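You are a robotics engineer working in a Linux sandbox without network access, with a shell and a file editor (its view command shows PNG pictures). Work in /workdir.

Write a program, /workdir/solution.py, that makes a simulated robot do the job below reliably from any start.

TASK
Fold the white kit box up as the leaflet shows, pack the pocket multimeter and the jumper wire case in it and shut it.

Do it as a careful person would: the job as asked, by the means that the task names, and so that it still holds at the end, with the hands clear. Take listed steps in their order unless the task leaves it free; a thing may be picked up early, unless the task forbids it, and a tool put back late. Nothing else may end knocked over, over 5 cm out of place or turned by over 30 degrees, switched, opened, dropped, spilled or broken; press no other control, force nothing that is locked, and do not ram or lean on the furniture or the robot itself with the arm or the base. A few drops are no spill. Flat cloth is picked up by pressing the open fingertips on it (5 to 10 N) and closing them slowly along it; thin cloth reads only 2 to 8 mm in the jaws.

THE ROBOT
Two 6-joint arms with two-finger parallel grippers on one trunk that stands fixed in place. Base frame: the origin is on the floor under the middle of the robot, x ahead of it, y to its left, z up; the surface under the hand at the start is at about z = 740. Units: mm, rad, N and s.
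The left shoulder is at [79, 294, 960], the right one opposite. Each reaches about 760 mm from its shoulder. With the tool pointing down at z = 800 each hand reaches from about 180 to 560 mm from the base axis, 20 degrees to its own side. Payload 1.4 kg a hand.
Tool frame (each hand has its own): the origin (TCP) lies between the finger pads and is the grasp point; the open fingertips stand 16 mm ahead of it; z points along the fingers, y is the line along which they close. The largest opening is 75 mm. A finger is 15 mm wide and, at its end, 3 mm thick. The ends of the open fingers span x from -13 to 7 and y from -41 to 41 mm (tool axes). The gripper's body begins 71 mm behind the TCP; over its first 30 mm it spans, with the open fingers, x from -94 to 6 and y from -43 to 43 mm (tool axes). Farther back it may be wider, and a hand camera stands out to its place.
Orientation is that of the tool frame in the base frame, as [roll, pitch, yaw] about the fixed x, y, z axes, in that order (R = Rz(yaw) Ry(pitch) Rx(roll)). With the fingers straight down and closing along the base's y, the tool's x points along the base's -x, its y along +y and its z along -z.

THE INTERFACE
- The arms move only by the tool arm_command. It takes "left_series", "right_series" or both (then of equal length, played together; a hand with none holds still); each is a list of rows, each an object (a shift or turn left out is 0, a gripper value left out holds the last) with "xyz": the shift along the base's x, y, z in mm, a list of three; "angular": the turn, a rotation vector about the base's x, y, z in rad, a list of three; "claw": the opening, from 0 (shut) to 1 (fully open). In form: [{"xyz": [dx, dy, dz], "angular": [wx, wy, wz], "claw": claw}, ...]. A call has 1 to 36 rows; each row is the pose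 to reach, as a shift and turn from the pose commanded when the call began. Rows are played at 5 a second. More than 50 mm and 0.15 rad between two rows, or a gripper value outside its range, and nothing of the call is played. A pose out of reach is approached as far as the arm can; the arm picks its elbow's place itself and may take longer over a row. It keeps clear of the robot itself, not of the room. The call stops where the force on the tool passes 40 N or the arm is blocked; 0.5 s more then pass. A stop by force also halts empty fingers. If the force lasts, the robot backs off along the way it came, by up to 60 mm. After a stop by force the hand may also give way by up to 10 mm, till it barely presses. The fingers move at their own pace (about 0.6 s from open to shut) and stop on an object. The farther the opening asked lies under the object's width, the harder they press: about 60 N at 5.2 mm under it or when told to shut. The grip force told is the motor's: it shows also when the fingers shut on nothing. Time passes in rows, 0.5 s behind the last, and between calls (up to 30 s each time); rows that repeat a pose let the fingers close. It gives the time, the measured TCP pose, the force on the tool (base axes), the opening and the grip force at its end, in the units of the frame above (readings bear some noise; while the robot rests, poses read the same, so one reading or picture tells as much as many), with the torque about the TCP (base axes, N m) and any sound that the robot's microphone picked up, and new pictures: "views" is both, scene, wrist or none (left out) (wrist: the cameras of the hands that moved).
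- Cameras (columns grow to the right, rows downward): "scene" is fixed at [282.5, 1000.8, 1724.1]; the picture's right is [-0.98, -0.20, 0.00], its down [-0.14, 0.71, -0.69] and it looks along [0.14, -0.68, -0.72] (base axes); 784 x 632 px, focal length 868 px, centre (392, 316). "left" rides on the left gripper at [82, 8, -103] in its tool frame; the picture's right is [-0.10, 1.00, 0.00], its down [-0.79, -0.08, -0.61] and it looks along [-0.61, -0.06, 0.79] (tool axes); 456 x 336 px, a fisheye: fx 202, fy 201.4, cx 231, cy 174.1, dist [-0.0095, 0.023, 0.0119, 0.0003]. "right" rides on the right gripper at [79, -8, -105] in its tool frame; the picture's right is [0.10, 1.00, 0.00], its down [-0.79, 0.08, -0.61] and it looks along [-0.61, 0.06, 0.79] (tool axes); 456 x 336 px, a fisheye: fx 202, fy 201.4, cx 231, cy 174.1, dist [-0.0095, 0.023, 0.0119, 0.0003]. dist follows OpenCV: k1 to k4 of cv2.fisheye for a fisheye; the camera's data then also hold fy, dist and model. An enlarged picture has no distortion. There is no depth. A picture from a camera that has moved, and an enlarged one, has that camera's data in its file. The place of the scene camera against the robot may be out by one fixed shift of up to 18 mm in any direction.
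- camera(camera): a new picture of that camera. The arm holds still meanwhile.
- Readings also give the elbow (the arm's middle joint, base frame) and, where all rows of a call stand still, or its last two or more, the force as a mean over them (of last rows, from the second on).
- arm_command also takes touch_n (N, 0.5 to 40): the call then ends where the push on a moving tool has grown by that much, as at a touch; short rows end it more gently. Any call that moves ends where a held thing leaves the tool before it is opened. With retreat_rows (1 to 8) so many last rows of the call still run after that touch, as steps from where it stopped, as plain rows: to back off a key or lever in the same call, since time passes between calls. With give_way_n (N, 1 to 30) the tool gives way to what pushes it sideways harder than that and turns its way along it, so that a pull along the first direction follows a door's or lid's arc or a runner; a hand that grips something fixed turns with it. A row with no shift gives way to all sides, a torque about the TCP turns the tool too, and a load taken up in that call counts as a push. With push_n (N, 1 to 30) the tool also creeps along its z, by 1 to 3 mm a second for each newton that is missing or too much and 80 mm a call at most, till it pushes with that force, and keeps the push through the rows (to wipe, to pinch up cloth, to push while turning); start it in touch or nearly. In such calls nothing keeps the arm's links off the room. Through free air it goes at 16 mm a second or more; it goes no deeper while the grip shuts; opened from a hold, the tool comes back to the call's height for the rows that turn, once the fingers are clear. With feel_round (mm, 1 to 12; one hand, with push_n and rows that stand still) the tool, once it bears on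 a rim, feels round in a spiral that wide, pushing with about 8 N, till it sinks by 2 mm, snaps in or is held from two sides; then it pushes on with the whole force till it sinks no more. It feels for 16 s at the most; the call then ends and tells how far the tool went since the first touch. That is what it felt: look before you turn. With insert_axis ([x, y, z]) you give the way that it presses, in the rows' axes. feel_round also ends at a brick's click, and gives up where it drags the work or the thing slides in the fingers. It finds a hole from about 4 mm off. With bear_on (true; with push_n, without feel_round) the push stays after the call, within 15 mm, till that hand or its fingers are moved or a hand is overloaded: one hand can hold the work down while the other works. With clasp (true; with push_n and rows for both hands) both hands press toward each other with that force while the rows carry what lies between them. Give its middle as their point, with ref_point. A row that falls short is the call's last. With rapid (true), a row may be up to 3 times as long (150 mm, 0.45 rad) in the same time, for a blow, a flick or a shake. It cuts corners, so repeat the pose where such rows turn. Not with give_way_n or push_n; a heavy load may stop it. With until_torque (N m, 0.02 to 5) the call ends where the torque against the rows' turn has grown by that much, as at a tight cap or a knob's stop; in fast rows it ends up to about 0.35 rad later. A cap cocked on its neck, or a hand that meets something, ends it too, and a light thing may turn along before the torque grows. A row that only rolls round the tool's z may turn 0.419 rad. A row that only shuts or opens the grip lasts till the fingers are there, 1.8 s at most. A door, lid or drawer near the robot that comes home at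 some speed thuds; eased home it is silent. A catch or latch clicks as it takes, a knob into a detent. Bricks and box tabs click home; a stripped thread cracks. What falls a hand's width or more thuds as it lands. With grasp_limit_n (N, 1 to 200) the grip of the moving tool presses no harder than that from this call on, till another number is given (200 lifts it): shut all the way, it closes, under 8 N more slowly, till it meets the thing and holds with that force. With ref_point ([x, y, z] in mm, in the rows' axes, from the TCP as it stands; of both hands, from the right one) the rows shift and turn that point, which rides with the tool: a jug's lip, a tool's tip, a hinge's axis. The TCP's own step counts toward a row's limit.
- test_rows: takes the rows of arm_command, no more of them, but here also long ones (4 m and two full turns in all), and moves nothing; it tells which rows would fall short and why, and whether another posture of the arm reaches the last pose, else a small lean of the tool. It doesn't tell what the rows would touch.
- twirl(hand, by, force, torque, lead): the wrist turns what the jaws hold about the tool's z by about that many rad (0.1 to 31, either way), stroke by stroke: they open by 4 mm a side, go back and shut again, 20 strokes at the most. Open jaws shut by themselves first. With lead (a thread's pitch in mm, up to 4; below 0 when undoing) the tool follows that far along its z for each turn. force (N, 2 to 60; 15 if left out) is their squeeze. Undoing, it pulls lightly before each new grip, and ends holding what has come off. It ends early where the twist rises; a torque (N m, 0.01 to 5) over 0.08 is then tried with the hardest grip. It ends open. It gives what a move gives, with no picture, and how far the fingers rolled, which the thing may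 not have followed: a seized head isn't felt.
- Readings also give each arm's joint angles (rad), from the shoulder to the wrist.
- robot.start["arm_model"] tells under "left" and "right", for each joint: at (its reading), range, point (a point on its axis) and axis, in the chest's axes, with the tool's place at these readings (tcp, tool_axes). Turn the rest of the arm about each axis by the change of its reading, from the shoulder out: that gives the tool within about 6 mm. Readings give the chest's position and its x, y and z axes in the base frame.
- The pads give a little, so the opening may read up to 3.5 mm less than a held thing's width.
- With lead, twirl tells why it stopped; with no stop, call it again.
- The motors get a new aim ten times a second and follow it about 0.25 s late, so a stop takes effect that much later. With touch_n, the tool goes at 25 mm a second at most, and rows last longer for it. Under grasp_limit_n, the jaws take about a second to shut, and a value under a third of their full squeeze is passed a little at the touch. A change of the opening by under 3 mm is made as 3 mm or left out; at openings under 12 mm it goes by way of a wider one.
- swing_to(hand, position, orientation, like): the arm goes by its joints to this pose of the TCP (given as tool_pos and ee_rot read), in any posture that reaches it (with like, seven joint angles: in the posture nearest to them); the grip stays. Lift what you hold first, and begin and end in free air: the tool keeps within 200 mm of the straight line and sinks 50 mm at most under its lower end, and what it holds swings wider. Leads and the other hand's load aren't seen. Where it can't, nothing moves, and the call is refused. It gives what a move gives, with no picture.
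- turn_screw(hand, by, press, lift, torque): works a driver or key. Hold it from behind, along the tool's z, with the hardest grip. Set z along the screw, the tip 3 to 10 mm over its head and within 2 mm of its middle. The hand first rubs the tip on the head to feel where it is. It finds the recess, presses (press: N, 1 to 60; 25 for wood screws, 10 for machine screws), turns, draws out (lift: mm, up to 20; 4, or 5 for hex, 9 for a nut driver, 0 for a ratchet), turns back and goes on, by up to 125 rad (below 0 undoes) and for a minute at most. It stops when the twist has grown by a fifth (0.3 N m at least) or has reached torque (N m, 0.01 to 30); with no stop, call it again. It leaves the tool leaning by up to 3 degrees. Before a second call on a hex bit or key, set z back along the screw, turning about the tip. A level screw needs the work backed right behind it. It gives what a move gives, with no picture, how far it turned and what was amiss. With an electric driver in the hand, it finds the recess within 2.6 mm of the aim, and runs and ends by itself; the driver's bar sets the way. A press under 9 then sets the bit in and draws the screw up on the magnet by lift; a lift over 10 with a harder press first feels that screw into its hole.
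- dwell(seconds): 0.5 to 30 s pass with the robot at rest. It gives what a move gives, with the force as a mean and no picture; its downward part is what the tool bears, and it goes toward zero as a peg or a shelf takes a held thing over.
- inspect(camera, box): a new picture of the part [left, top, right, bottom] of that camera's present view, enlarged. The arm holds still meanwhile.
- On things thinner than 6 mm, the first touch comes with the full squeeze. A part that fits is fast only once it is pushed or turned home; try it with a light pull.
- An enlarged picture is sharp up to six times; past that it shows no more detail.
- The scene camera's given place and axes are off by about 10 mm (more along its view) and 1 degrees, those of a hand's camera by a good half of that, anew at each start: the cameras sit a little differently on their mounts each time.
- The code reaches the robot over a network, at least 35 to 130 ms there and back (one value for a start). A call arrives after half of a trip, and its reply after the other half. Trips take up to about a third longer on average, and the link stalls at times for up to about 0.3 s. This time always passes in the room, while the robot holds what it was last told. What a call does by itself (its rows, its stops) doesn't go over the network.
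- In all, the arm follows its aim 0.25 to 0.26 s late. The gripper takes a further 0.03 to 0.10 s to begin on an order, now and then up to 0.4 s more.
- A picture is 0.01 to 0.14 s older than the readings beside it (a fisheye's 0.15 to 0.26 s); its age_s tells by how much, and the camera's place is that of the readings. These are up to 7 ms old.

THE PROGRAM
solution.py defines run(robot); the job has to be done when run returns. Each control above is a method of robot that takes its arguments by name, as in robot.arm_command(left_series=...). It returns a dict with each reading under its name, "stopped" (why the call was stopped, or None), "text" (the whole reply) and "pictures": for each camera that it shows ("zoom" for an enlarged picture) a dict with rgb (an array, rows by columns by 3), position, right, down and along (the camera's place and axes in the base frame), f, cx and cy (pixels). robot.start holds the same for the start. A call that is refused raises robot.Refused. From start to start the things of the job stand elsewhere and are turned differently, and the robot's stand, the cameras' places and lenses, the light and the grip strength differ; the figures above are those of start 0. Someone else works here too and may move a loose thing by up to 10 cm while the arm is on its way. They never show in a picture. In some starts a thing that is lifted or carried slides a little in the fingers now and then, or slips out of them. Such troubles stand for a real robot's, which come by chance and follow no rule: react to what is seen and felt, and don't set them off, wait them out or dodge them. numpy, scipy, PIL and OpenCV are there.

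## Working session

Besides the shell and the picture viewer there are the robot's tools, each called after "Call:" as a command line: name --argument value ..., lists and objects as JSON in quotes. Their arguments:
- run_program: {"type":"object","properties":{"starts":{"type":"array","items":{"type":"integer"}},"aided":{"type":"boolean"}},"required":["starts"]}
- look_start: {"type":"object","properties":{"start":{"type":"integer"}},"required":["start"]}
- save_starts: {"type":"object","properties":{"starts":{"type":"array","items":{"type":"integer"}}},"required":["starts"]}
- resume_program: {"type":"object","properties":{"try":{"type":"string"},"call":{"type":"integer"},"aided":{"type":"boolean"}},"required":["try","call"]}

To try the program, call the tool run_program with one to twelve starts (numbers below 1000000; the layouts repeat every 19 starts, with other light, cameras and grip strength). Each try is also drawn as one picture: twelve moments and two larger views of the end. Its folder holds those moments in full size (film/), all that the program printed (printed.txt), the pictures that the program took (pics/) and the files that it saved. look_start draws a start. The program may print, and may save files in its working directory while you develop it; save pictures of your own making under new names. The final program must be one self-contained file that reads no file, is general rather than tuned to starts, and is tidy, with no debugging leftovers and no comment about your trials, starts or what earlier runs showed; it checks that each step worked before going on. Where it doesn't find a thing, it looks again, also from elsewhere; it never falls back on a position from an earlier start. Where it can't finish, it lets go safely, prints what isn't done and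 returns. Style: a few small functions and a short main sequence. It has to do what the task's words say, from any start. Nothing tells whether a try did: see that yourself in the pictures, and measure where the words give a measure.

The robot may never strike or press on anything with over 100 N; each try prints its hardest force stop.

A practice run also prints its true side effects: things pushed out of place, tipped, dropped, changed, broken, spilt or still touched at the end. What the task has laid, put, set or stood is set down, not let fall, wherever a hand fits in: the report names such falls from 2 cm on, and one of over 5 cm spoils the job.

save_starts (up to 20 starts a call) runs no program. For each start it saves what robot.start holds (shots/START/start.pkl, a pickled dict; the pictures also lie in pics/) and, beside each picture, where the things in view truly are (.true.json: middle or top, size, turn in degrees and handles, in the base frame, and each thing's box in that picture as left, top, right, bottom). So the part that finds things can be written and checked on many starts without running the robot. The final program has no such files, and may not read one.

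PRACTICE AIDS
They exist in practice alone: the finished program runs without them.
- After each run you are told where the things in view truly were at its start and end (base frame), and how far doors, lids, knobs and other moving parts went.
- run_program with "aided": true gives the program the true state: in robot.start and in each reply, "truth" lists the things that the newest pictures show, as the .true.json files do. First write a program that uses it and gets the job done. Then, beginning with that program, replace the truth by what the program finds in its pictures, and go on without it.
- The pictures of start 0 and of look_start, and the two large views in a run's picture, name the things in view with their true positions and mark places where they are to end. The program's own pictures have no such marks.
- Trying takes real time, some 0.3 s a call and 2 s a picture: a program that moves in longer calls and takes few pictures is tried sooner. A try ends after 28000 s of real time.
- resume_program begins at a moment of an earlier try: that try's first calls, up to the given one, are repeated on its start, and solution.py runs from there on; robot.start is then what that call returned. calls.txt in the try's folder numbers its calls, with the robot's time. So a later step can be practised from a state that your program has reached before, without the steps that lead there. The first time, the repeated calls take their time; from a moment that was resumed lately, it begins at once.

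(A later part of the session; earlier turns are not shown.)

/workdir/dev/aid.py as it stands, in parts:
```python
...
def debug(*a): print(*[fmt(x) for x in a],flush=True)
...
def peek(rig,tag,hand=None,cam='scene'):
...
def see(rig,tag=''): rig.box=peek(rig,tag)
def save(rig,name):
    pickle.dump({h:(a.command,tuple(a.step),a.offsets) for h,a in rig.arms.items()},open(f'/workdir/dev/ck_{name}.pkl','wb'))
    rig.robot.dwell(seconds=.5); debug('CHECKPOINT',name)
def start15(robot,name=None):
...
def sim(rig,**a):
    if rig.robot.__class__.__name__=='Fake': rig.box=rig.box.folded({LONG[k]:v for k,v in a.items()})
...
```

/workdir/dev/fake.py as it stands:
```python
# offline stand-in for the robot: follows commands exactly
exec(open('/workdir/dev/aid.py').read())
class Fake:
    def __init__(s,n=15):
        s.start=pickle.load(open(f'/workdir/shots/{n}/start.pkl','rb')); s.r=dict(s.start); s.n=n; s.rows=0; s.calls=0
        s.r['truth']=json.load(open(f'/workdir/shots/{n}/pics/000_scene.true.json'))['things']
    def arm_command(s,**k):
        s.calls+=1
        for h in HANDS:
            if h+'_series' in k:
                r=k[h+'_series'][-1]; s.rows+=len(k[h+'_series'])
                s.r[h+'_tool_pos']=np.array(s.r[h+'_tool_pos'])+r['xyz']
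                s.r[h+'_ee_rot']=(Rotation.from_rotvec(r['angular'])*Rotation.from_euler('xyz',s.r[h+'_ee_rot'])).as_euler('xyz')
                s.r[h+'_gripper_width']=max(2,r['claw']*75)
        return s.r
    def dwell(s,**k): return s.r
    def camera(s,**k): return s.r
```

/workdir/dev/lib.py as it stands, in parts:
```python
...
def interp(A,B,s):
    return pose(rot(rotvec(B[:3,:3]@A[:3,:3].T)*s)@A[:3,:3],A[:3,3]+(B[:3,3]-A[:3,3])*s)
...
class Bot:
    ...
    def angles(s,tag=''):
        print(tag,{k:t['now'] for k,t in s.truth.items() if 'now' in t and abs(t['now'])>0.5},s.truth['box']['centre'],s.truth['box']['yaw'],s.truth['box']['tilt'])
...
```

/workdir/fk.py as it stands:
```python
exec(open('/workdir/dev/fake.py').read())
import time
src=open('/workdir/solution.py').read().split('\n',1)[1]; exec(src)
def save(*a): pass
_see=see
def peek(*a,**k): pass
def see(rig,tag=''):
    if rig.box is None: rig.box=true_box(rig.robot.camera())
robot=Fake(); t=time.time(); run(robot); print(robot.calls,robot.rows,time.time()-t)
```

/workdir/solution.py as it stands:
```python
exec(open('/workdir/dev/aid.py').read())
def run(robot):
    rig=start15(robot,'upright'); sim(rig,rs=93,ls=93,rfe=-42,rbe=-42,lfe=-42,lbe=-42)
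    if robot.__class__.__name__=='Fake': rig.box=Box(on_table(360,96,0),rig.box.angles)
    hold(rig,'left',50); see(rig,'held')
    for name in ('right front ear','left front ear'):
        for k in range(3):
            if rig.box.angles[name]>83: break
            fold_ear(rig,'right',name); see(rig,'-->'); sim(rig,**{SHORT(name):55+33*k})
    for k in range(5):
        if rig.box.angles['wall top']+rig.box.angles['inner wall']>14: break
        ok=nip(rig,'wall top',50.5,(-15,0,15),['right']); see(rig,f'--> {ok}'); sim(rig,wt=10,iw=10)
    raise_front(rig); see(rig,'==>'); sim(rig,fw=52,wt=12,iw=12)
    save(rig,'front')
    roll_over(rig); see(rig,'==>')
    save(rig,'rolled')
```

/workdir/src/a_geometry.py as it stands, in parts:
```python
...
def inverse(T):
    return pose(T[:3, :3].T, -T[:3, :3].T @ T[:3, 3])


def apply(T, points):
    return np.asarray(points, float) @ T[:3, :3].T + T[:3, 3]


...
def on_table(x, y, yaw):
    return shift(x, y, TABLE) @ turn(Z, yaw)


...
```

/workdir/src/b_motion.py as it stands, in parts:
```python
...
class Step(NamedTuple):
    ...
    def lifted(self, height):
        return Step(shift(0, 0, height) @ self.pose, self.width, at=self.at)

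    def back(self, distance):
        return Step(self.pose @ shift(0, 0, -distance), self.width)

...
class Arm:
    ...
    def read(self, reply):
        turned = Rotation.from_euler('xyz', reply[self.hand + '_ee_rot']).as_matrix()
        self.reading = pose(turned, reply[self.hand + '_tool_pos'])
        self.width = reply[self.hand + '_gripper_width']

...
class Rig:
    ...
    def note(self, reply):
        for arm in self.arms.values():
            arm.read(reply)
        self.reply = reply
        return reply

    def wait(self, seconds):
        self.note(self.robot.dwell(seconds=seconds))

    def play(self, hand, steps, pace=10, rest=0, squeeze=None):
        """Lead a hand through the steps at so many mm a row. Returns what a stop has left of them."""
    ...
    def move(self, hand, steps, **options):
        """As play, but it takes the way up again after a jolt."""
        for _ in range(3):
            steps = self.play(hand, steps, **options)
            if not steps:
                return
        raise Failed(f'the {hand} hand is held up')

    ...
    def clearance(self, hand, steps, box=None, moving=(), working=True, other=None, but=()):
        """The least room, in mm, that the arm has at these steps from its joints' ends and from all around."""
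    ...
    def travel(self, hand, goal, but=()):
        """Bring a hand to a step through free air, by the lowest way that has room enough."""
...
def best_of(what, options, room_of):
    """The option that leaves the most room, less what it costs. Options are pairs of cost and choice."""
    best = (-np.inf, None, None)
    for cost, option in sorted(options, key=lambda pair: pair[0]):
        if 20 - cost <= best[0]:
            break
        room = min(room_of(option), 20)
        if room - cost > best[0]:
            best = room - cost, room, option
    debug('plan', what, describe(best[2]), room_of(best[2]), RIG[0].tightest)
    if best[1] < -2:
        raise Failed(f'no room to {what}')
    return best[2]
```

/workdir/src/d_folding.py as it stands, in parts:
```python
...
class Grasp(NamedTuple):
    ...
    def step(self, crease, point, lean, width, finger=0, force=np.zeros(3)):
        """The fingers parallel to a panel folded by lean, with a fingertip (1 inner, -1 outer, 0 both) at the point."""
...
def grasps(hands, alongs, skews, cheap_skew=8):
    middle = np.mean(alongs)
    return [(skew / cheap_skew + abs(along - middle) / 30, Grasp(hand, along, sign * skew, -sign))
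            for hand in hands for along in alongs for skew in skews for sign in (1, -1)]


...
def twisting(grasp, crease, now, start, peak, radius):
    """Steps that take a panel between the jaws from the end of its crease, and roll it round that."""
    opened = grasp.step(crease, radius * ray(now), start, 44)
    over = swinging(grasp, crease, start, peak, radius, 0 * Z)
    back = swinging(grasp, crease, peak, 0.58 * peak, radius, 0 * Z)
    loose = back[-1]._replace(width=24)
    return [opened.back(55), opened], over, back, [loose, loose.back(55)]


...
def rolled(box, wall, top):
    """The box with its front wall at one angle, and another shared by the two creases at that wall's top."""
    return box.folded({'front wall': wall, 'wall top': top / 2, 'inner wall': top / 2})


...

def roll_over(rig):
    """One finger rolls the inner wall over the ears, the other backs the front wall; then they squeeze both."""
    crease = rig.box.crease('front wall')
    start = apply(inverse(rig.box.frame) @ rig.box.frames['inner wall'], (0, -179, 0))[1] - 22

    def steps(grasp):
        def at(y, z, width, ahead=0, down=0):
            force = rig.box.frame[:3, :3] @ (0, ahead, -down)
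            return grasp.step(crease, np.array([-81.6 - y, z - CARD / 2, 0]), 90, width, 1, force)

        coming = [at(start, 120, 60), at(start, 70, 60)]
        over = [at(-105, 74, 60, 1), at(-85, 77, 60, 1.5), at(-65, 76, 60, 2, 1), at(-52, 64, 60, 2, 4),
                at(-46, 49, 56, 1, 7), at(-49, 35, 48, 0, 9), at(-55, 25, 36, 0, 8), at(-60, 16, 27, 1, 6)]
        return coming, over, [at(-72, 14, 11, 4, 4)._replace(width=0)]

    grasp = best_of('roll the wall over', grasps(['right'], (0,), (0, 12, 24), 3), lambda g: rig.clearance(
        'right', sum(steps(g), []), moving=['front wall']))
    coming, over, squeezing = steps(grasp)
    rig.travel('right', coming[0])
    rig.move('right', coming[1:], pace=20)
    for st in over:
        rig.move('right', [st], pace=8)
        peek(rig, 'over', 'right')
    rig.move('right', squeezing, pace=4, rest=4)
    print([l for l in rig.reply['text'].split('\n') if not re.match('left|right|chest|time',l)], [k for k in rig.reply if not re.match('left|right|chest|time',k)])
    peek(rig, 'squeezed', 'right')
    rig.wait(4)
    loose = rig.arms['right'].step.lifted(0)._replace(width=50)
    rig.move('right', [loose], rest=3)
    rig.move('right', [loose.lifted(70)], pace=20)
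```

```bash
cd /workdir && python - <<'E'
s=open('src/d_folding.py').read()
s=s.replace("return [opened.back(55), opened], over, back, [loose, loose.back(55)]","return [opened.back(35), opened], over, back, [loose, loose.back(35)]")
open('src/d_folding.py','w').write(s)
E
python fk.py | grep -v '^[a-z_]*:' | cut -c1-150 | grep "plan\|travel"
```

```text
plan hold the box z[0.0, -0.71, -0.71] x[-1.0, -0.0, -0.0] 25.9 right side
plan fold the right front ear right -27.0 90.0 1 0 150 -5.2 jointsTraceback (most recent call last):
  File "/workdir/fk.py", line 9, in <module>
    robot=Fake(); t=time.time(); run(robot); print(robot.calls,robot.rows,time.time()-t)
                                 ~~~^^^^^^^
  File "<string>", line 8, in run
  File "/workdir/src/d_folding.py", line 196, in fold_ear
    twist(rig, hand, name, options, steps, [side])
    ~~~~~^^^^^^^^^^^^^^^^^^^^^^^^^^^^^^^^^^^^^^^^^
  File "/workdir/src/d_folding.py", line 169, in twist
    choice = best_of('fold the ' + name, options, lambda c: rig.clearance(hand, sum(steps(c), [])[::2], moving=moving))
  File "/workdir/src/b_motion.py", line 196, in best_of
    raise Failed(f'no room to {what}')
Failed: no room to fold the right front ear
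```

```bash
cd /workdir && python - <<'E'
s=open('src/b_motion.py').read()
s=s.replace('''        room = min(room_of(option), 20)
        if room - cost > best[0]:
            best = room - cost, room, option
''','''        room = room_of(option)
        merit = np.interp(room, (-100, -2, 0, 6, 20), (-2000, -1000, -30, 6, 20)) - cost
        if merit > best[0]:
            best = merit, room, option
''')
open('src/b_motion.py','w').write(s)
E
python fk.py | grep -v '^[a-z_]*:' | cut -c1-150 | grep "plan\|travel"
```

```text
plan hold the box z[0.0, -0.71, -0.71] x[-1.0, -0.0, -0.0] 25.9 right side
plan fold the right front ear right -27.0 75.0 1 20 120 15.3 joints
plan fold the right front ear right -27.0 75.0 1 0 120 62.4 arm
plan fold the left front ear right 27.0 -105.0 -1 0 90 5.3 joints
plan fold the left front ear right 27.0 -90.0 1 0 150 16.7 stand
plan raise the wall top right 15 -12 1 17.5 left front ear
plan raise the front wall right 0 0 1 21.9 joints
plan roll the wall over right 0 0 1 17.3 right front ear
```

Call:
resume_program --try "045_start15" --call 204 --aided true

```text
start 15: the program ran to its end; ended at 649 s after 112 calls; force stops 0; side effects: kit box is still touched; picture: runs/046_start15/film.png
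truly, at the start (base frame, mm): white kit box middle [408.0, 105.0, 741.0], turned 5.0 degrees; pocket multimeter middle [339.0, -268.0, 751.0], turned -165.0 degrees; white kit box inside top [408.0, 107.0, 743.0], turned 5.0 degrees; jumper wire case middle [467.0, -211.0, 749.0], turned 131.0 degrees; white kit box inner wall middle [421.0, -53.0, 741.0], turned to 0.0 degrees (shut 90.0, open 0.0); white kit box wall top middle [419.0, -26.0, 741.0], turned to -0.0 degrees (shut 90.0, open 0.0); white kit box left front ear middle [297.0, -12.0, 741.0], turned to -0.0 degrees (shut 90.0, open 0.0); white kit box lid flap middle [383.0, 405.0, 741.0], turned to 0.0 degrees (shut 90.0, open 0.0); white kit box front wall middle [417.0, 0.0, 741.0], turned to -0.0 degrees (shut 90.0, open 0.0); white kit box left lid wing middle [281.0, 304.0, 741.0], turned to 0.0 degrees (shut 90.0, open 0.0); white kit box lid middle [391.0, 310.0, 741.0], turned to 0.0 degrees (shut 90.0, open 0.0); white kit box right front ear middle [537.0, 8.0, 741.0], turned to -0.0 degrees (shut 90.0, open 0.0); white kit box left back ear middle [280.0, 200.0, 741.0], turned to 0.0 degrees (shut 90.0, open 0.0); white kit box left side middle [288.0, 95.0, 741.0], turned to 0.0 degrees (shut 90.0, open 0.0); white kit box right lid wing middle [501.0, 322.0, 741.0], turned to 0.0 degrees (shut 90.0, open 0.0); white kit box back wall middle [399.0, 210.0, 741.0], turned to -0.0 degrees (shut 90.0, open 0.0)
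truly, at the end (base frame, mm): white kit box middle [361.0, 94.0, 741.0], turned 0.0 degrees; pocket multimeter middle [339.0, -268.0, 751.0], turned -165.0 degrees; white kit box inside top [361.0, 96.0, 743.0], turned 0.0 degrees; jumper wire case middle [467.0, -211.0, 749.0], turned 131.0 degrees; white kit box inner wall middle [360.0, 5.0, 794.0], turned to 73.9 degrees (shut 90.0, open 0.0); white kit box back wall middle [361.0, 200.0, 741.0], turned to 0.2 degrees (shut 90.0, open 0.0); white kit box wall top middle [360.0, -16.0, 782.0], turned to 31.0 degrees (shut 90.0, open 0.0); white kit box front wall middle [360.0, -2.0, 760.0], turned to 52.3 degrees (shut 90.0, open 0.0); white kit box right front ear middle [429.0, 15.0, 766.0], turned to 88.1 degrees (shut 90.0, open 0.0); white kit box left front ear middle [292.0, 15.0, 766.0], turned to 87.9 degrees (shut 90.0, open 0.0); white kit box left side middle [263.0, 95.0, 765.0], turned to 88.2 degrees (shut 90.0, open 0.0); white kit box right side middle [458.0, 94.0, 765.0], turned to 87.9 degrees (shut 90.0, open 0.0); white kit box left back ear middle [247.0, 193.0, 764.0], turned to -40.3 degrees (shut 90.0, open 0.0); white kit box right back ear middle [476.0, 192.0, 764.0], turned to -42.8 degrees (shut 90.0, open 0.0); white kit box lid middle [362.0, 300.0, 742.0], turned to -0.2 degrees (shut 90.0, open 0.0); white kit box left lid wing middle [251.0, 303.0, 742.0], turned to 0.2 degrees (shut 90.0, open 0.0)
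truly, parts that move: white kit box inner wall turns from 90 (shut) to 0 (open) degrees: 0 at the start, -0.1 to 130.4 on the way, 73.9 at the end; white kit box wall top turns from 90 (shut) to 0 (open) degrees: -0 at the start, -0.4 to 57.6 on the way, 31 at the end; white kit box left front ear turns from 90 (shut) to 0 (open) degrees: -0 at the start, -75.7 to 149.3 on the way, 87.9 at the end; white kit box lid flap turns from 90 (shut) to 0 (open) degrees: 0 at the start, 0 to 0 on the way, 0 at the end; white kit box front wall turns from 90 (shut) to 0 (open) degrees: -0 at the start, -0.2 to 90.6 on the way, 52.3 at the end; white kit box left lid wing turns from 90 (shut) to 0 (open) degrees: 0 at the start, 0 to 0.3 on the way, 0.2 at the end; white kit box lid turns from 90 (shut) to 0 (open) degrees: 0 at the start, -0.2 to 0.1 on the way, -0.2 at the end; white kit box right front ear turns from 90 (shut) to 0 (open) degrees: -0 at the start, -78.7 to 149.7 on the way, 88.1 at the end
.5] rocked 361,94,-0.2 rs=85 ls=87 rfe=87 lfe=88 rbe=-43 lbe=-40 wt=10 iw=37| r [ -25.6 -128.4 -1.7][ -25.4 -167.6 21.3] e[-9.7 -6.6 -9.3][-1.4 2.1 -0.8] w45.4 F[-1 0 16]
[591.1] --> True 361,94,-0.2 rs=85 ls=87 rfe=87 lfe=88 rbe=-43 lbe=-40 iw=16
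plan raise the front wall right 0 0 1 21.5 joints
[604.0] gripped 361,94,-0.2 rs=85 ls=87 rfe=87 lfe=88 rbe=-43 lbe=-40 fw=8 wt=15 iw=60| r [ -8.2 -135.5 43.2][ -8.2 -137.7 43. ] e[-1.5 -4.6 4.6][-0.5 0.6 0. ] w2.2 F[ 0 -1 1]
[614.3] peak 361,94,-0.3 rs=85 ls=87 rfe=89 lfe=89 rbe=-43 lbe=-40 fw=83 wt=1 iw=18| r [-10. -77.1 86.2][-10. -79.2 86.6] e[-3.5 -0.9 -2.5][-0.4 0.6 0.2] w2.2 F[-2 -4 -2]
[620.8] ==> 361,94,-0.3 rs=85 ls=87 rfe=88 lfe=88 rbe=-43 lbe=-40 fw=46 iw=23
CHECKPOINT front
plan roll the wall over right 0 -12 1 26.3 right front ear
[626.8] over 361,94,-0.3 rs=85 ls=87 rfe=88 lfe=88 rbe=-43 lbe=-40 fw=62 wt=5 iw=37| r [ 2.7 -101.6 77.6][ 2.5 -161.8 76.9] e[2.5 3.1 3.3][ 0.7 -0.3 -0.2] w60.2 F[2 2 1]
[628.3] over 361,94,-0.3 rs=85 ls=87 rfe=88 lfe=88 rbe=-43 lbe=-40 fw=76 wt=5 iw=37| r [ 2.1 -81.9 79.4][ 2.3 -142.1 78.9] e[2.2 2.8 2.2][ 0.4 -0.2 0.2] w60.2 F[-3 -4 1]
[629.6] over 361,94,-0.3 rs=85 ls=87 rfe=90 lfe=90 rbe=-43 lbe=-40 fw=90 wt=6 iw=37| r [ 1.5 -62.1 77.6][ 1.3 -122.3 76.8] e[1.3 2.6 1.2][ 0.7 -0.3 -0.1] w60.2 F[-1 -3 0]
[630.9] over 361,94,-0.3 rs=85 ls=87 rfe=91 lfe=90 rbe=-43 lbe=-40 fw=91 wt=13 iw=57| r [ 0.7 -52.1 64.9][ 0.6 -112.1 64.7] e[ 0.6 -0.2 0.8][ 0.2 -0.2 -0.1] w60.0 F[-1 -3 5]
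[632.3] over 361,94,-0.3 rs=85 ls=87 rfe=91 lfe=90 rbe=-43 lbe=-40 fw=91 wt=16 iw=96| r [ -0. -50.4 44.5][ -0.3 -107.4 45.5] e[-0.1 -4.7 -4. ][-1. 0. -0.3] w57.0 F[ 0 -2 6]
[633.9] over 361,94,-0.2 rs=86 ls=87 rfe=90 lfe=90 rbe=-43 lbe=-40 fw=90 wt=14 iw=127| r [ -3.3 -51.1 21.2][ -3.5 -99.3 21.7] e[ -3.3 -2. -13.6][-0.6 0.5 -0.2] w48.2 F[-2 -1 6]
[635.0] over 361,94,-0.2 rs=86 ls=87 rfe=90 lfe=90 rbe=-43 lbe=-40 fw=90 wt=13 iw=128| r [ -2.1 -51. 17. ][ -2.2 -87.6 16.6] e[-2. 3.5 -8.2][ 0.6 0.4 -0.1] w36.6 F[-2 1 3]
[636.3] over 361,94,-0.3 rs=87 ls=87 rfe=90 lfe=90 rbe=-43 lbe=-40 fw=90 wt=16 iw=130| r [ -1.7 -52.9 5.6][ -1.8 -81.7 5.3] e[ -1.9 6. -10.5][ 0.6 0. -0.2] w28.8 F[2 2 0]
[] ['stopped', 'text', 'truth', 'pictures']
[639.6] squeezed 361,94,-0.3 rs=88 ls=88 rfe=90 lfe=90 rbe=-43 lbe=-40 fw=91 wt=57 iw=122| r [ -3.1 -69.7 2.8][ -3.1 -78. 2.8] e[ -3. 3.6 -11.2][ 0.2 0.5 -0.2] w8.3 F[ 0 -1 -1]
[647.4] ==> 361,94,-0.3 rs=88 ls=88 rfe=88 lfe=88 rbe=-43 lbe=-40 fw=52 wt=31 iw=74
CHECKPOINT rolled
```

```bash
cd /workdir && awk '$2>620 && $2<623' runs/046_start15/calls.txt; python - <<'E'
s=open('src/d_folding.py').read()
a=s.index('def roll_over(')
s=s[:a]+'''def roll_over(rig):
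    """One finger rolls the inner wall over the ears, the other backs the front wall; then they squeeze both."""
    box, crease = rig.box, rig.box.crease('front wall')
    wall, top = box.angles['front wall'], box.angles['wall top'] + box.angles['inner wall']

    def steps(grasp):
        def at(wall, top, radius, lean, width, push=0, off=0):
            inner = inverse(crease) @ rolled(box, wall, top).crease('inner wall')
            force = crease[:3, :3] @ (push * ray(wall + top + 75))
            return grasp.step(crease, apply(inner, (radius, -CARD / 2 - off, 0)), lean, width, 1, force)

        near = at(wall, top, 13, 45, 30, off=15)
        over = [at(angle, top, 13, 45, 36, 1.5, 2) for angle in np.linspace(wall, 88, 3)]
        over += [at(90, *way) for way in ((30, 12, 45, 45, 11, 2), (50, 12, 52, 45, 12, 1), (75, 13, 62, 45, 12),
                                          (100, 15, 75, 42, 11), (120, 22, 85, 36, 9), (140, 30, 90, 30, 6))]
        return [near.back(60), near], over, [at(90, 180, 26, 90, 10, 3)._replace(width=0)]

    grasp = best_of('roll the wall over', grasps(['right'], (0,), (0, 12, 24), 3), lambda g: rig.clearance(
        'right', sum(steps(g), []), moving=['front wall']))
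    coming, over, squeezing = steps(grasp)
    rig.travel('right', coming[0])
    rig.move('right', coming[1:], pace=20)
    for st in over:
        rig.move('right', [st], pace=10)
        peek(rig, 'over', 'right')
    rig.move('right', squeezing, pace=4, rest=4)
    peek(rig, 'squeezed', 'right')
    for limit in (22,):
        rig.move('right', [squeezing[0]._replace(width=14)], rest=3)
        rig.move('right', squeezing, rest=4, squeeze=limit)
        peek(rig, 'light', 'right')
        rig.play('right', [squeezing[0]._replace(force=-30 * Z)], pace=14, rest=2)
        peek(rig, 'slid', 'right')
    rig.wait(4)
    loose = rig.arms['right'].step.lifted(0)._replace(width=50)
    rig.move('right', [loose], rest=3, squeeze=FIRM)
    rig.move('right', [loose.lifted(70)], pace=20)
'''
open('src/d_folding.py','w').write(s)
s=open('src/b_motion.py').read()
s=s.replace("        self.reply = reply\n        return reply","        self.reply = reply\n        for l in reply['text'].split('\\n'):\n            if not re.match('left|right|chest|time|stopped', l): debug('TEXT', l[:150])\n        return reply")
open('src/b_motion.py','w').write(s)
E
cat > solution.py <<'E'
exec(open('/workdir/dev/aid.py').read())
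def run(robot):
    rig=start15(robot,'front'); sim(rig,rs=87,ls=87,rfe=88,rbe=-42,lfe=88,lbe=-42,fw=46,iw=23)
    if robot.__class__.__name__=='Fake': rig.box=Box(on_table(360,96,0),rig.box.angles)
    roll_over(rig); see(rig,'==>')
    save(rig,'rolled')
E
python fk.py | grep -v '^[a-z_]*:' | cut -c1-150 | grep "plan\|travel"
```

```text
289 620.8 s arm_command
290 620.9 s camera
291 622.0 s dwell
plan roll the wall over right 0 0 1 65.3 joints
```

```bash
cd /workdir && ls && wc -l src/*.py dev/*.py && cat solution.py && cat dev/aid.py
```

```text
all_scene.png
dev
fk.py
geo.py
last.sh
m.png
m2.png
mont.py
pics
rect.png
rect.py
rectall.py
runs
shots
solution.py
src
start0
  248 src/a_geometry.py
  200 src/b_motion.py
  293 src/d_folding.py
   61 dev/aid.py
   53 dev/body.py
   41 dev/cal.py
   43 dev/collfit.py
   22 dev/collfit2.py
   17 dev/fake.py
   63 dev/fit0.py
   61 dev/kin.py
   60 dev/lib.py
   49 dev/model.py
  152 dev/old_lever.py
  102 dev/old_lever2.py
  113 dev/old_nip.py
  145 dev/old_nip2.py
   41 dev/refine.py
   21 dev/scan.py
    9 dev/stiff.py
   12 dev/t.py
   21 dev/x15.py
 1827 total
exec(open('/workdir/dev/aid.py').read())
def run(robot):
    rig=start15(robot,'front'); sim(rig,rs=87,ls=87,rfe=88,rbe=-42,lfe=88,lbe=-42,fw=46,iw=23)
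    if robot.__class__.__name__=='Fake': rig.box=Box(on_table(360,96,0),rig.box.angles)
    roll_over(rig); see(rig,'==>')
    save(rig,'rolled')
# development harness: builds the namespace from src/*.py, with truth-based beliefs
import glob,pickle,os,json
for f in sorted(glob.glob('/workdir/src/*.py')): exec(compile(open(f).read(),f,'exec'))
np.set_printoptions(suppress=True,precision=1,linewidth=200)
RIG=[None]
def fmt(a):
    if isinstance(a,(float,np.floating)): return round(float(a),1)
    if isinstance(a,tuple): return tuple(fmt(x) for x in a)
    if isinstance(a,dict): return {k:fmt(v) for k,v in a.items()}
    return a
def debug(*a): print(*[fmt(x) for x in a],flush=True)
def describe(o):
    if isinstance(o,np.ndarray) and o.shape==(3,3): o=Step(pose(o),0)
    if isinstance(o,Step): return f"z{np.round(o.pose[:3,2],2).tolist()} x{np.round(o.pose[:3,0],2).tolist()}"
    if isinstance(o,tuple): return ' '.join(str(describe(x)) for x in o)
    return fmt(o)
TRUTH={}
def true_box(reply):
    for t in reply.get('truth') or []: TRUTH[t['name'].replace('white kit box','').strip() or 'base']=t
    new={t['name'].replace('white kit box','').strip() or 'base':t for t in reply.get('truth') or []}
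    ang={k:t['now'] for k,t in TRUTH.items() if 'now' in t}
    b=TRUTH['base']; x0=np.r_[b['centre'][:2],b['yaw']]
    flat=Box(pose(),ang)
    loc=[];tgt=[]
    for k,t in new.items():
        if 'pivot' in t:
            a=flat.crease(k); loc.append((a[:3,3],a[:3,2])); tgt.append(t['pivot'])
    def res(x):
        B=on_table(*x); out=[x[:2]-x0[:2],[(x[2]-x0[2])*.7]]
        for (p,a),t in zip(loc,tgt): out.append(np.cross(apply(B,p)-t,B[:3,:3]@a))
        return np.concatenate(out)
    x=least_squares(res,x0).x
    return Box(on_table(*x),ang)
SHORT=lambda k:''.join(w[0] for w in k.split())+('' if k!='lid flap' else 'p')
def show(box): return f"{box.frame[0,3]:.0f},{box.frame[1,3]:.0f},{heading(box.frame):.1f} "+(f"z{TRUTH['base']['centre'][2]} t{TRUTH['base']['tilt']} " if TRUTH['base']['centre'][2]>742 else '')+' '.join(f'{SHORT(k)}={v:.0f}' for k,v in box.angles.items() if abs(v)>1)
def peek(rig,tag,hand=None,cam='scene'):
    box=true_box(rig.robot.camera(camera=cam)) if cam else rig.box
    s=''
    if hand:
        a=rig.arms[hand]; B=inverse(box.frame); e=B[:3,:3]@(a.pose[:3,3]-a.step.pose[:3,3]); de=np.degrees(B[:3,:3]@rotvec(a.pose[:3,:3]@a.step.pose[:3,:3].T))
        s=f" | {hand[0]} {apply(B@a.pose,(5,a.width/2,16))}{apply(B@a.pose,(5,-a.width/2,16))} e{e}{de} w{a.width} F{np.round(rig.reply[hand+'_contact_force']).astype(int)}"
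        s=' '.join(s.split())
    debug(f"[{rig.reply['time_s']}]",tag,show(box)+s)
    return box
def see(rig,tag=''): rig.box=peek(rig,tag)
def save(rig,name):
    pickle.dump({h:(a.command,tuple(a.step),a.offsets) for h,a in rig.arms.items()},open(f'/workdir/dev/ck_{name}.pkl','wb'))
    rig.robot.dwell(seconds=.5); debug('CHECKPOINT',name)
def start15(robot,name=None):
    rig=Rig(robot); RIG[0]=rig; rig.reply=robot.start
    for h,o in (('left',[0.04,0.5,-0.45,0.28,-0.65,-5.03]),('right',[-1.16,2.22,-2.56,3.6,0.17,-3.37])):
        a=rig.arms[h]; a.offsets=np.radians(o); a.step=Step(a.pose,a.width)
    if name:
        for h,(c,s,o) in pickle.load(open(f'/workdir/dev/ck_{name}.pkl','rb')).items(): rig.arms[h].command=c; rig.arms[h].step=Step(*s)
    rig.things['leaflet']=Block('leaflet',on_table(635,175,11)@turn(Y,27),(0,-210,0),(150,210,297))
    see(rig,'start')
    return rig

def sim(rig,**a):
    if rig.robot.__class__.__name__=='Fake': rig.box=rig.box.folded({LONG[k]:v for k,v in a.items()})
LONG={SHORT(k):k for k in PANELS}
```

```bash
cd /workdir && cat src/a_geometry.py
```

```text
import itertools
import re
from typing import NamedTuple

import cv2
import numpy as np
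from scipy.ndimage import map_coordinates
from scipy.optimize import least_squares
from scipy.spatial.distance import cdist
from scipy.spatial.transform import Rotation

X, Y, Z = np.eye(3)
TABLE = 740.0
HANDS = ('left', 'right')


class Failed(Exception):
    """A step did not work."""


# ---------------------------------------------------------------- poses

def unit(v):
    return np.asarray(v, float) / np.linalg.norm(v)


def cross(a, b):
    return np.array([a[1] * b[2] - a[2] * b[1], a[2] * b[0] - a[0] * b[2], a[0] * b[1] - a[1] * b[0]])


def rotation(vector):
    return cv2.Rodrigues(np.asarray(vector, float))[0]


def rotvec(matrix):
    return Rotation.from_matrix(matrix).as_rotvec()


def pose(axes=np.eye(3), place=(0, 0, 0)):
    T = np.eye(4)
    T[:3, :3], T[:3, 3] = axes, place
    return T


def inverse(T):
    return pose(T[:3, :3].T, -T[:3, :3].T @ T[:3, 3])


def apply(T, points):
    return np.asarray(points, float) @ T[:3, :3].T + T[:3, 3]


def shift(*offset):
    return pose(place=offset)


def turn(axis, degrees, about=(0, 0, 0)):
    R = rotation(np.radians(degrees) * np.asarray(axis, float))
    return pose(R, about - R @ about)


def on_table(x, y, yaw):
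    return shift(x, y, TABLE) @ turn(Z, yaw)


def heading(T):
    return np.degrees(np.arctan2(T[1, 0], T[0, 0]))


def blend(A, B, share):
    turned = rotation(rotvec(B[:3, :3] @ A[:3, :3].T) * share)
    return pose(turned @ A[:3, :3], A[:3, 3] + (B[:3, 3] - A[:3, 3]) * share)


def ray(degrees):
    return np.array([np.cos(np.radians(degrees)), np.sin(np.radians(degrees)), 0])


# ---------------------------------------------------------------- the arms

SIDE = {'left': 1, 'right': -1}
UPPER_ARM, FOREARM, FOREARM_BEND, WRIST_LINK, HAND_LENGTH, HAND_OFFSET = 264.0, 252.2, 0.2402, 74.1, 166.0, 44.5
JOINT_RANGE = np.array([[-2.58, 3.01], [-1.53, 2.05], [0.45, 3.05], [-1.535, 1.535], [0.04, 3.10], [-2.05, 2.05]])
JOINT_STIFFNESS = np.array([70, 70, 70, 10, 10, 10]) * 1e3  # N mm per rad
TIP = np.array([-1.5, 0, 16])  # between the fingertips, in the tool frame
WIDEST = 75.0
FIRM = 55  # a limit on the squeeze that lets the gripper use its whole strength, in N


def shoulder(hand):
    return np.array([60, 300 * SIDE[hand], 960.0])


def joints_for(hand, T):
    """Joint angles for a tool pose. The elbow is stretched, and so out of its range, where the pose is too far."""
    x, z = T[:3, 0], T[:3, 2]
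    wrist = T[:3, 3] - HAND_LENGTH * z - HAND_OFFSET * x - shoulder(hand)
    outward = unit(wrist * (1, 1, 0))
    across = cross(Z, outward)
    link = unit(z - (z @ across) * across)
    fore = wrist - WRIST_LINK * link
    reach, height = fore @ outward - 20, fore[2]
    cosine = (reach ** 2 + height ** 2 - UPPER_ARM ** 2 - FOREARM ** 2) / (2 * UPPER_ARM * FOREARM)
    elbow = np.arccos(np.clip(cosine, -1, 1))
    lift = np.arctan2(reach, height) - np.arctan2(FOREARM * np.sin(elbow), UPPER_ARM + FOREARM * np.cos(elbow))
    pitch = np.arctan2(link @ outward, link[2]) % (2 * np.pi)
    x0 = cross(across, link)
    return np.array([-SIDE[hand] * np.arctan2(outward[1], outward[0]), lift, elbow + FOREARM_BEND,
                     pitch - lift - elbow - FOREARM_BEND, np.pi / 2 + SIDE[hand] * np.arcsin(z @ across),
                     -SIDE[hand] * np.arctan2(x @ cross(z, x0), x @ x0)])


def chain(hand, q):
    """The tool pose at these joint angles, with the joints' axes and a point on each."""
    side = SIDE[hand]
    outward = np.array([np.cos(q[0]), -side * np.sin(q[0]), 0])
    across = cross(Z, outward)
    upper, fore, link = (outward * np.sin(a) + Z * np.cos(a) for a in (q[1], q[1] + q[2] - FOREARM_BEND, q[1:4].sum()))
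    points = shoulder(hand) + np.cumsum(
        [0 * Z, 20 * outward, UPPER_ARM * upper, FOREARM * fore, WRIST_LINK * link, 0 * Z], 0)
    z = link * np.sin(q[4]) - side * across * np.cos(q[4])
    x0 = cross(across, link)
    x = x0 * np.cos(q[5]) - side * cross(z, x0) * np.sin(q[5])
    T = pose(np.array([x, cross(z, x), z]).T, points[5] + HAND_LENGTH * z + HAND_OFFSET * x)
    return T, np.array([-side * Z, across, across, across, -side * x0, -side * z]), points


FINGER_BALLS = np.array([(x, radius, z, radius) for z, radius, xs in (
    (14.4, 1.6, (-7, -1.5, 4)), (6, 2.6, (-11, -4, 3)), (-3, 3.6, (-16, -7, 2.5)), (-14, 4.8, (-23, -11, 1)),
    (-27, 6.2, (-32, -16, 0)), (-42, 8, (-50, -25, -2)), (-58, 11, (-85, -65, -45, -25, -4))) for x in xs])
HAND_BALLS = np.array([(x, y, -80, 10) for x in (-85, -58, -31, -4) for y in (-34, 0, 34)]
                      + [(-44.5, 0, z, 31) for z in (-112, -140, -170)] + [(-82, 0, -100, 15), (92, 0, -115, 25)]
                      + [(x, 0, -115, 10) for x in (0, 25, 50)])
FINGERTIP_BALLS = 24  # so many of the first balls are the part of the fingers that works on things
GRIPPER_BALLS = 2 * len(FINGER_BALLS) + len(HAND_BALLS)


def arm_fingers(width):
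    finger = FINGER_BALLS + (0, width / 2, 0, 0)
    return np.hstack([finger, finger * (1, -1, 1, 1)]).reshape(-1, 4)


def arm_balls(hand, q, width):
    """The arm as balls (x, y, z, radius), from the fingertips to the shoulder."""
    T, axes, points = chain(hand, q)
    balls = np.vstack([arm_fingers(width), HAND_BALLS])
    balls[:, :3] = apply(T, balls[:, :3])
    motor = SIDE[hand] * axes[4]
    links = [(*points[4] + 42 * motor, 33), (*points[4] + 65 * motor, 33),
             (*(points[3] + points[4]) / 2 + 38 * motor, 30), (*points[3], 40), (*points[2], 50)]
    links += [(*points[3] + (points[2] - points[3]) * s, 36) for s in (0.16, 0.32, 0.48, 0.64, 0.8)]
    links += [(*points[2] + (points[1] - points[2]) * s, 38) for s in (0.2, 0.4, 0.6)]
    return np.vstack([balls, links])


class Block(NamedTuple):
    name: str
    frame: np.ndarray
    low: tuple
    high: tuple

    def gaps(self, balls):
        local = (balls[:, :3] - self.frame[:3, 3]) @ self.frame[:3, :3]
        beyond = np.maximum(self.low - local, local - self.high)
        return np.linalg.norm(np.maximum(beyond, 0), axis=1) + np.minimum(beyond.max(1), 0) - balls[:, 3]


STAND = (Block('beam', pose(), (-110, -430, 845), (140, 430, 893)), Block('pole', pose(), (-90, -40, 0), (-10, 40, 1800)))
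TABLE_TOP = Block('table', pose(), (0, -2000, 0), (2000, 2000, TABLE))


# ---------------------------------------------------------------- the box
# Its frame lies under the middle of the base: y points to the lid, x to the right side.

CARD = 3.0


def mirrored(outline):
    return [(-x, y) for x, y in outline[::-1]]


def symmetric(half):
    return half + mirrored(half)


class Panel(NamedTuple):
    parent: str
    axis: tuple
    pivot: tuple
    outline: list


SIDE_WALL = [(96.6, -78.2), (143.5, -78.2), (143.5, 78.2), (96.6, 78.2)]
FRONT_EAR = [(98.8, -78.2), (98.8, -137.1), (131.0, -137.1), (141.4, -116.5), (141.4, -78.2)]
BACK_EAR = [(99.5, 78.2), (141.5, 78.2), (141.5, 112.7), (131.2, 132.4), (99.5, 132.4)]
WING = [(91.8, 134.8), (98.3, 136), (106.7, 141.2), (113.6, 149), (122.4, 163.3), (129.9, 178.5), (129.9, 259.9),
        (91.8, 275.3)]
SLOT = [(34.7, -76.8), (70.9, -76.8), (70.9, -72.5), (34.7, -72.5)]
PANELS = {
    'base': Panel(None, None, None, symmetric([(96.6, -81.6), (96.6, 81.6)])),
    'right side': Panel('base', -Y, (96.6, 0), SIDE_WALL),
    'left side': Panel('base', Y, (-96.6, 0), mirrored(SIDE_WALL)),
    'right front ear': Panel('right side', -X, (96.6, -78.2), FRONT_EAR),
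    'left front ear': Panel('left side', -X, (-96.6, -78.2), mirrored(FRONT_EAR)),
    'right back ear': Panel('right side', X, (96.6, 78.2), BACK_EAR),
    'left back ear': Panel('left side', X, (-96.6, 78.2), mirrored(BACK_EAR)),
    'front wall': Panel('base', -X, (0, -81.6), symmetric([(97, -128.5), (97, -81.6)])),
    'wall top': Panel('front wall', -X, (0, -128.5), symmetric([(93, -135.3), (93, -128.5)])),
    'inner wall': Panel('wall top', -X, (0, -135.3), symmetric(
        [(35.5, -179), (37, -182), (69, -182), (70.5, -179), (89.7, -179), (92.8, -135.3)])),
    'back wall': Panel('base', X, (0, 81.6), symmetric([(96.4, 81.6), (96.4, 128.7)])),
    'lid': Panel('back wall', X, (0, 128.7), symmetric([(92.5, 128.7), (92.5, 281.7)])),
    'right lid wing': Panel('lid', -Y, (91.8, 281.7), WING),
    'left lid wing': Panel('lid', Y, (-91.8, 281.7), mirrored(WING)),
    'lid flap': Panel('lid', X, (0, 281.7), symmetric([(86.5, 281.7), (75, 320)])),
}


class Box:
    """Where the box lies and how far each crease is folded, in degrees."""

    def __init__(self, frame, angles=None):
        self.frame = frame
        self.angles = {**dict.fromkeys(list(PANELS)[1:], 0.0), **(angles or {})}
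        self.frames = {'base': frame}
        for name, angle in self.angles.items():
            panel = PANELS[name]
            self.frames[name] = self.frames[panel.parent] @ turn(panel.axis, angle, np.r_[panel.pivot, CARD / 2])

    def folded(self, angles):
        return Box(self.frame, {**self.angles, **angles})

    def crease(self, name):
        """A crease's frame: x runs out along the unfolded panel, y is the way it folds, z is its axis."""
        panel = PANELS[name]
        return self.frames[panel.parent] @ pose(np.array([cross(Z, panel.axis), Z, panel.axis]).T,
                                                (*panel.pivot, CARD / 2))

    def blocks(self, moving=()):
        """The panels as obstacles, but for the moving ones and what hangs on them."""
        left_out, blocks = set(moving), []
        for name, panel in PANELS.items():
            if name in left_out or panel.parent in left_out:
                left_out.add(name)
            else:
                blocks.append(Block(name, self.frames[name], (*np.min(panel.outline, 0), 0),
                                    (*np.max(panel.outline, 0), CARD)))
        return blocks
```

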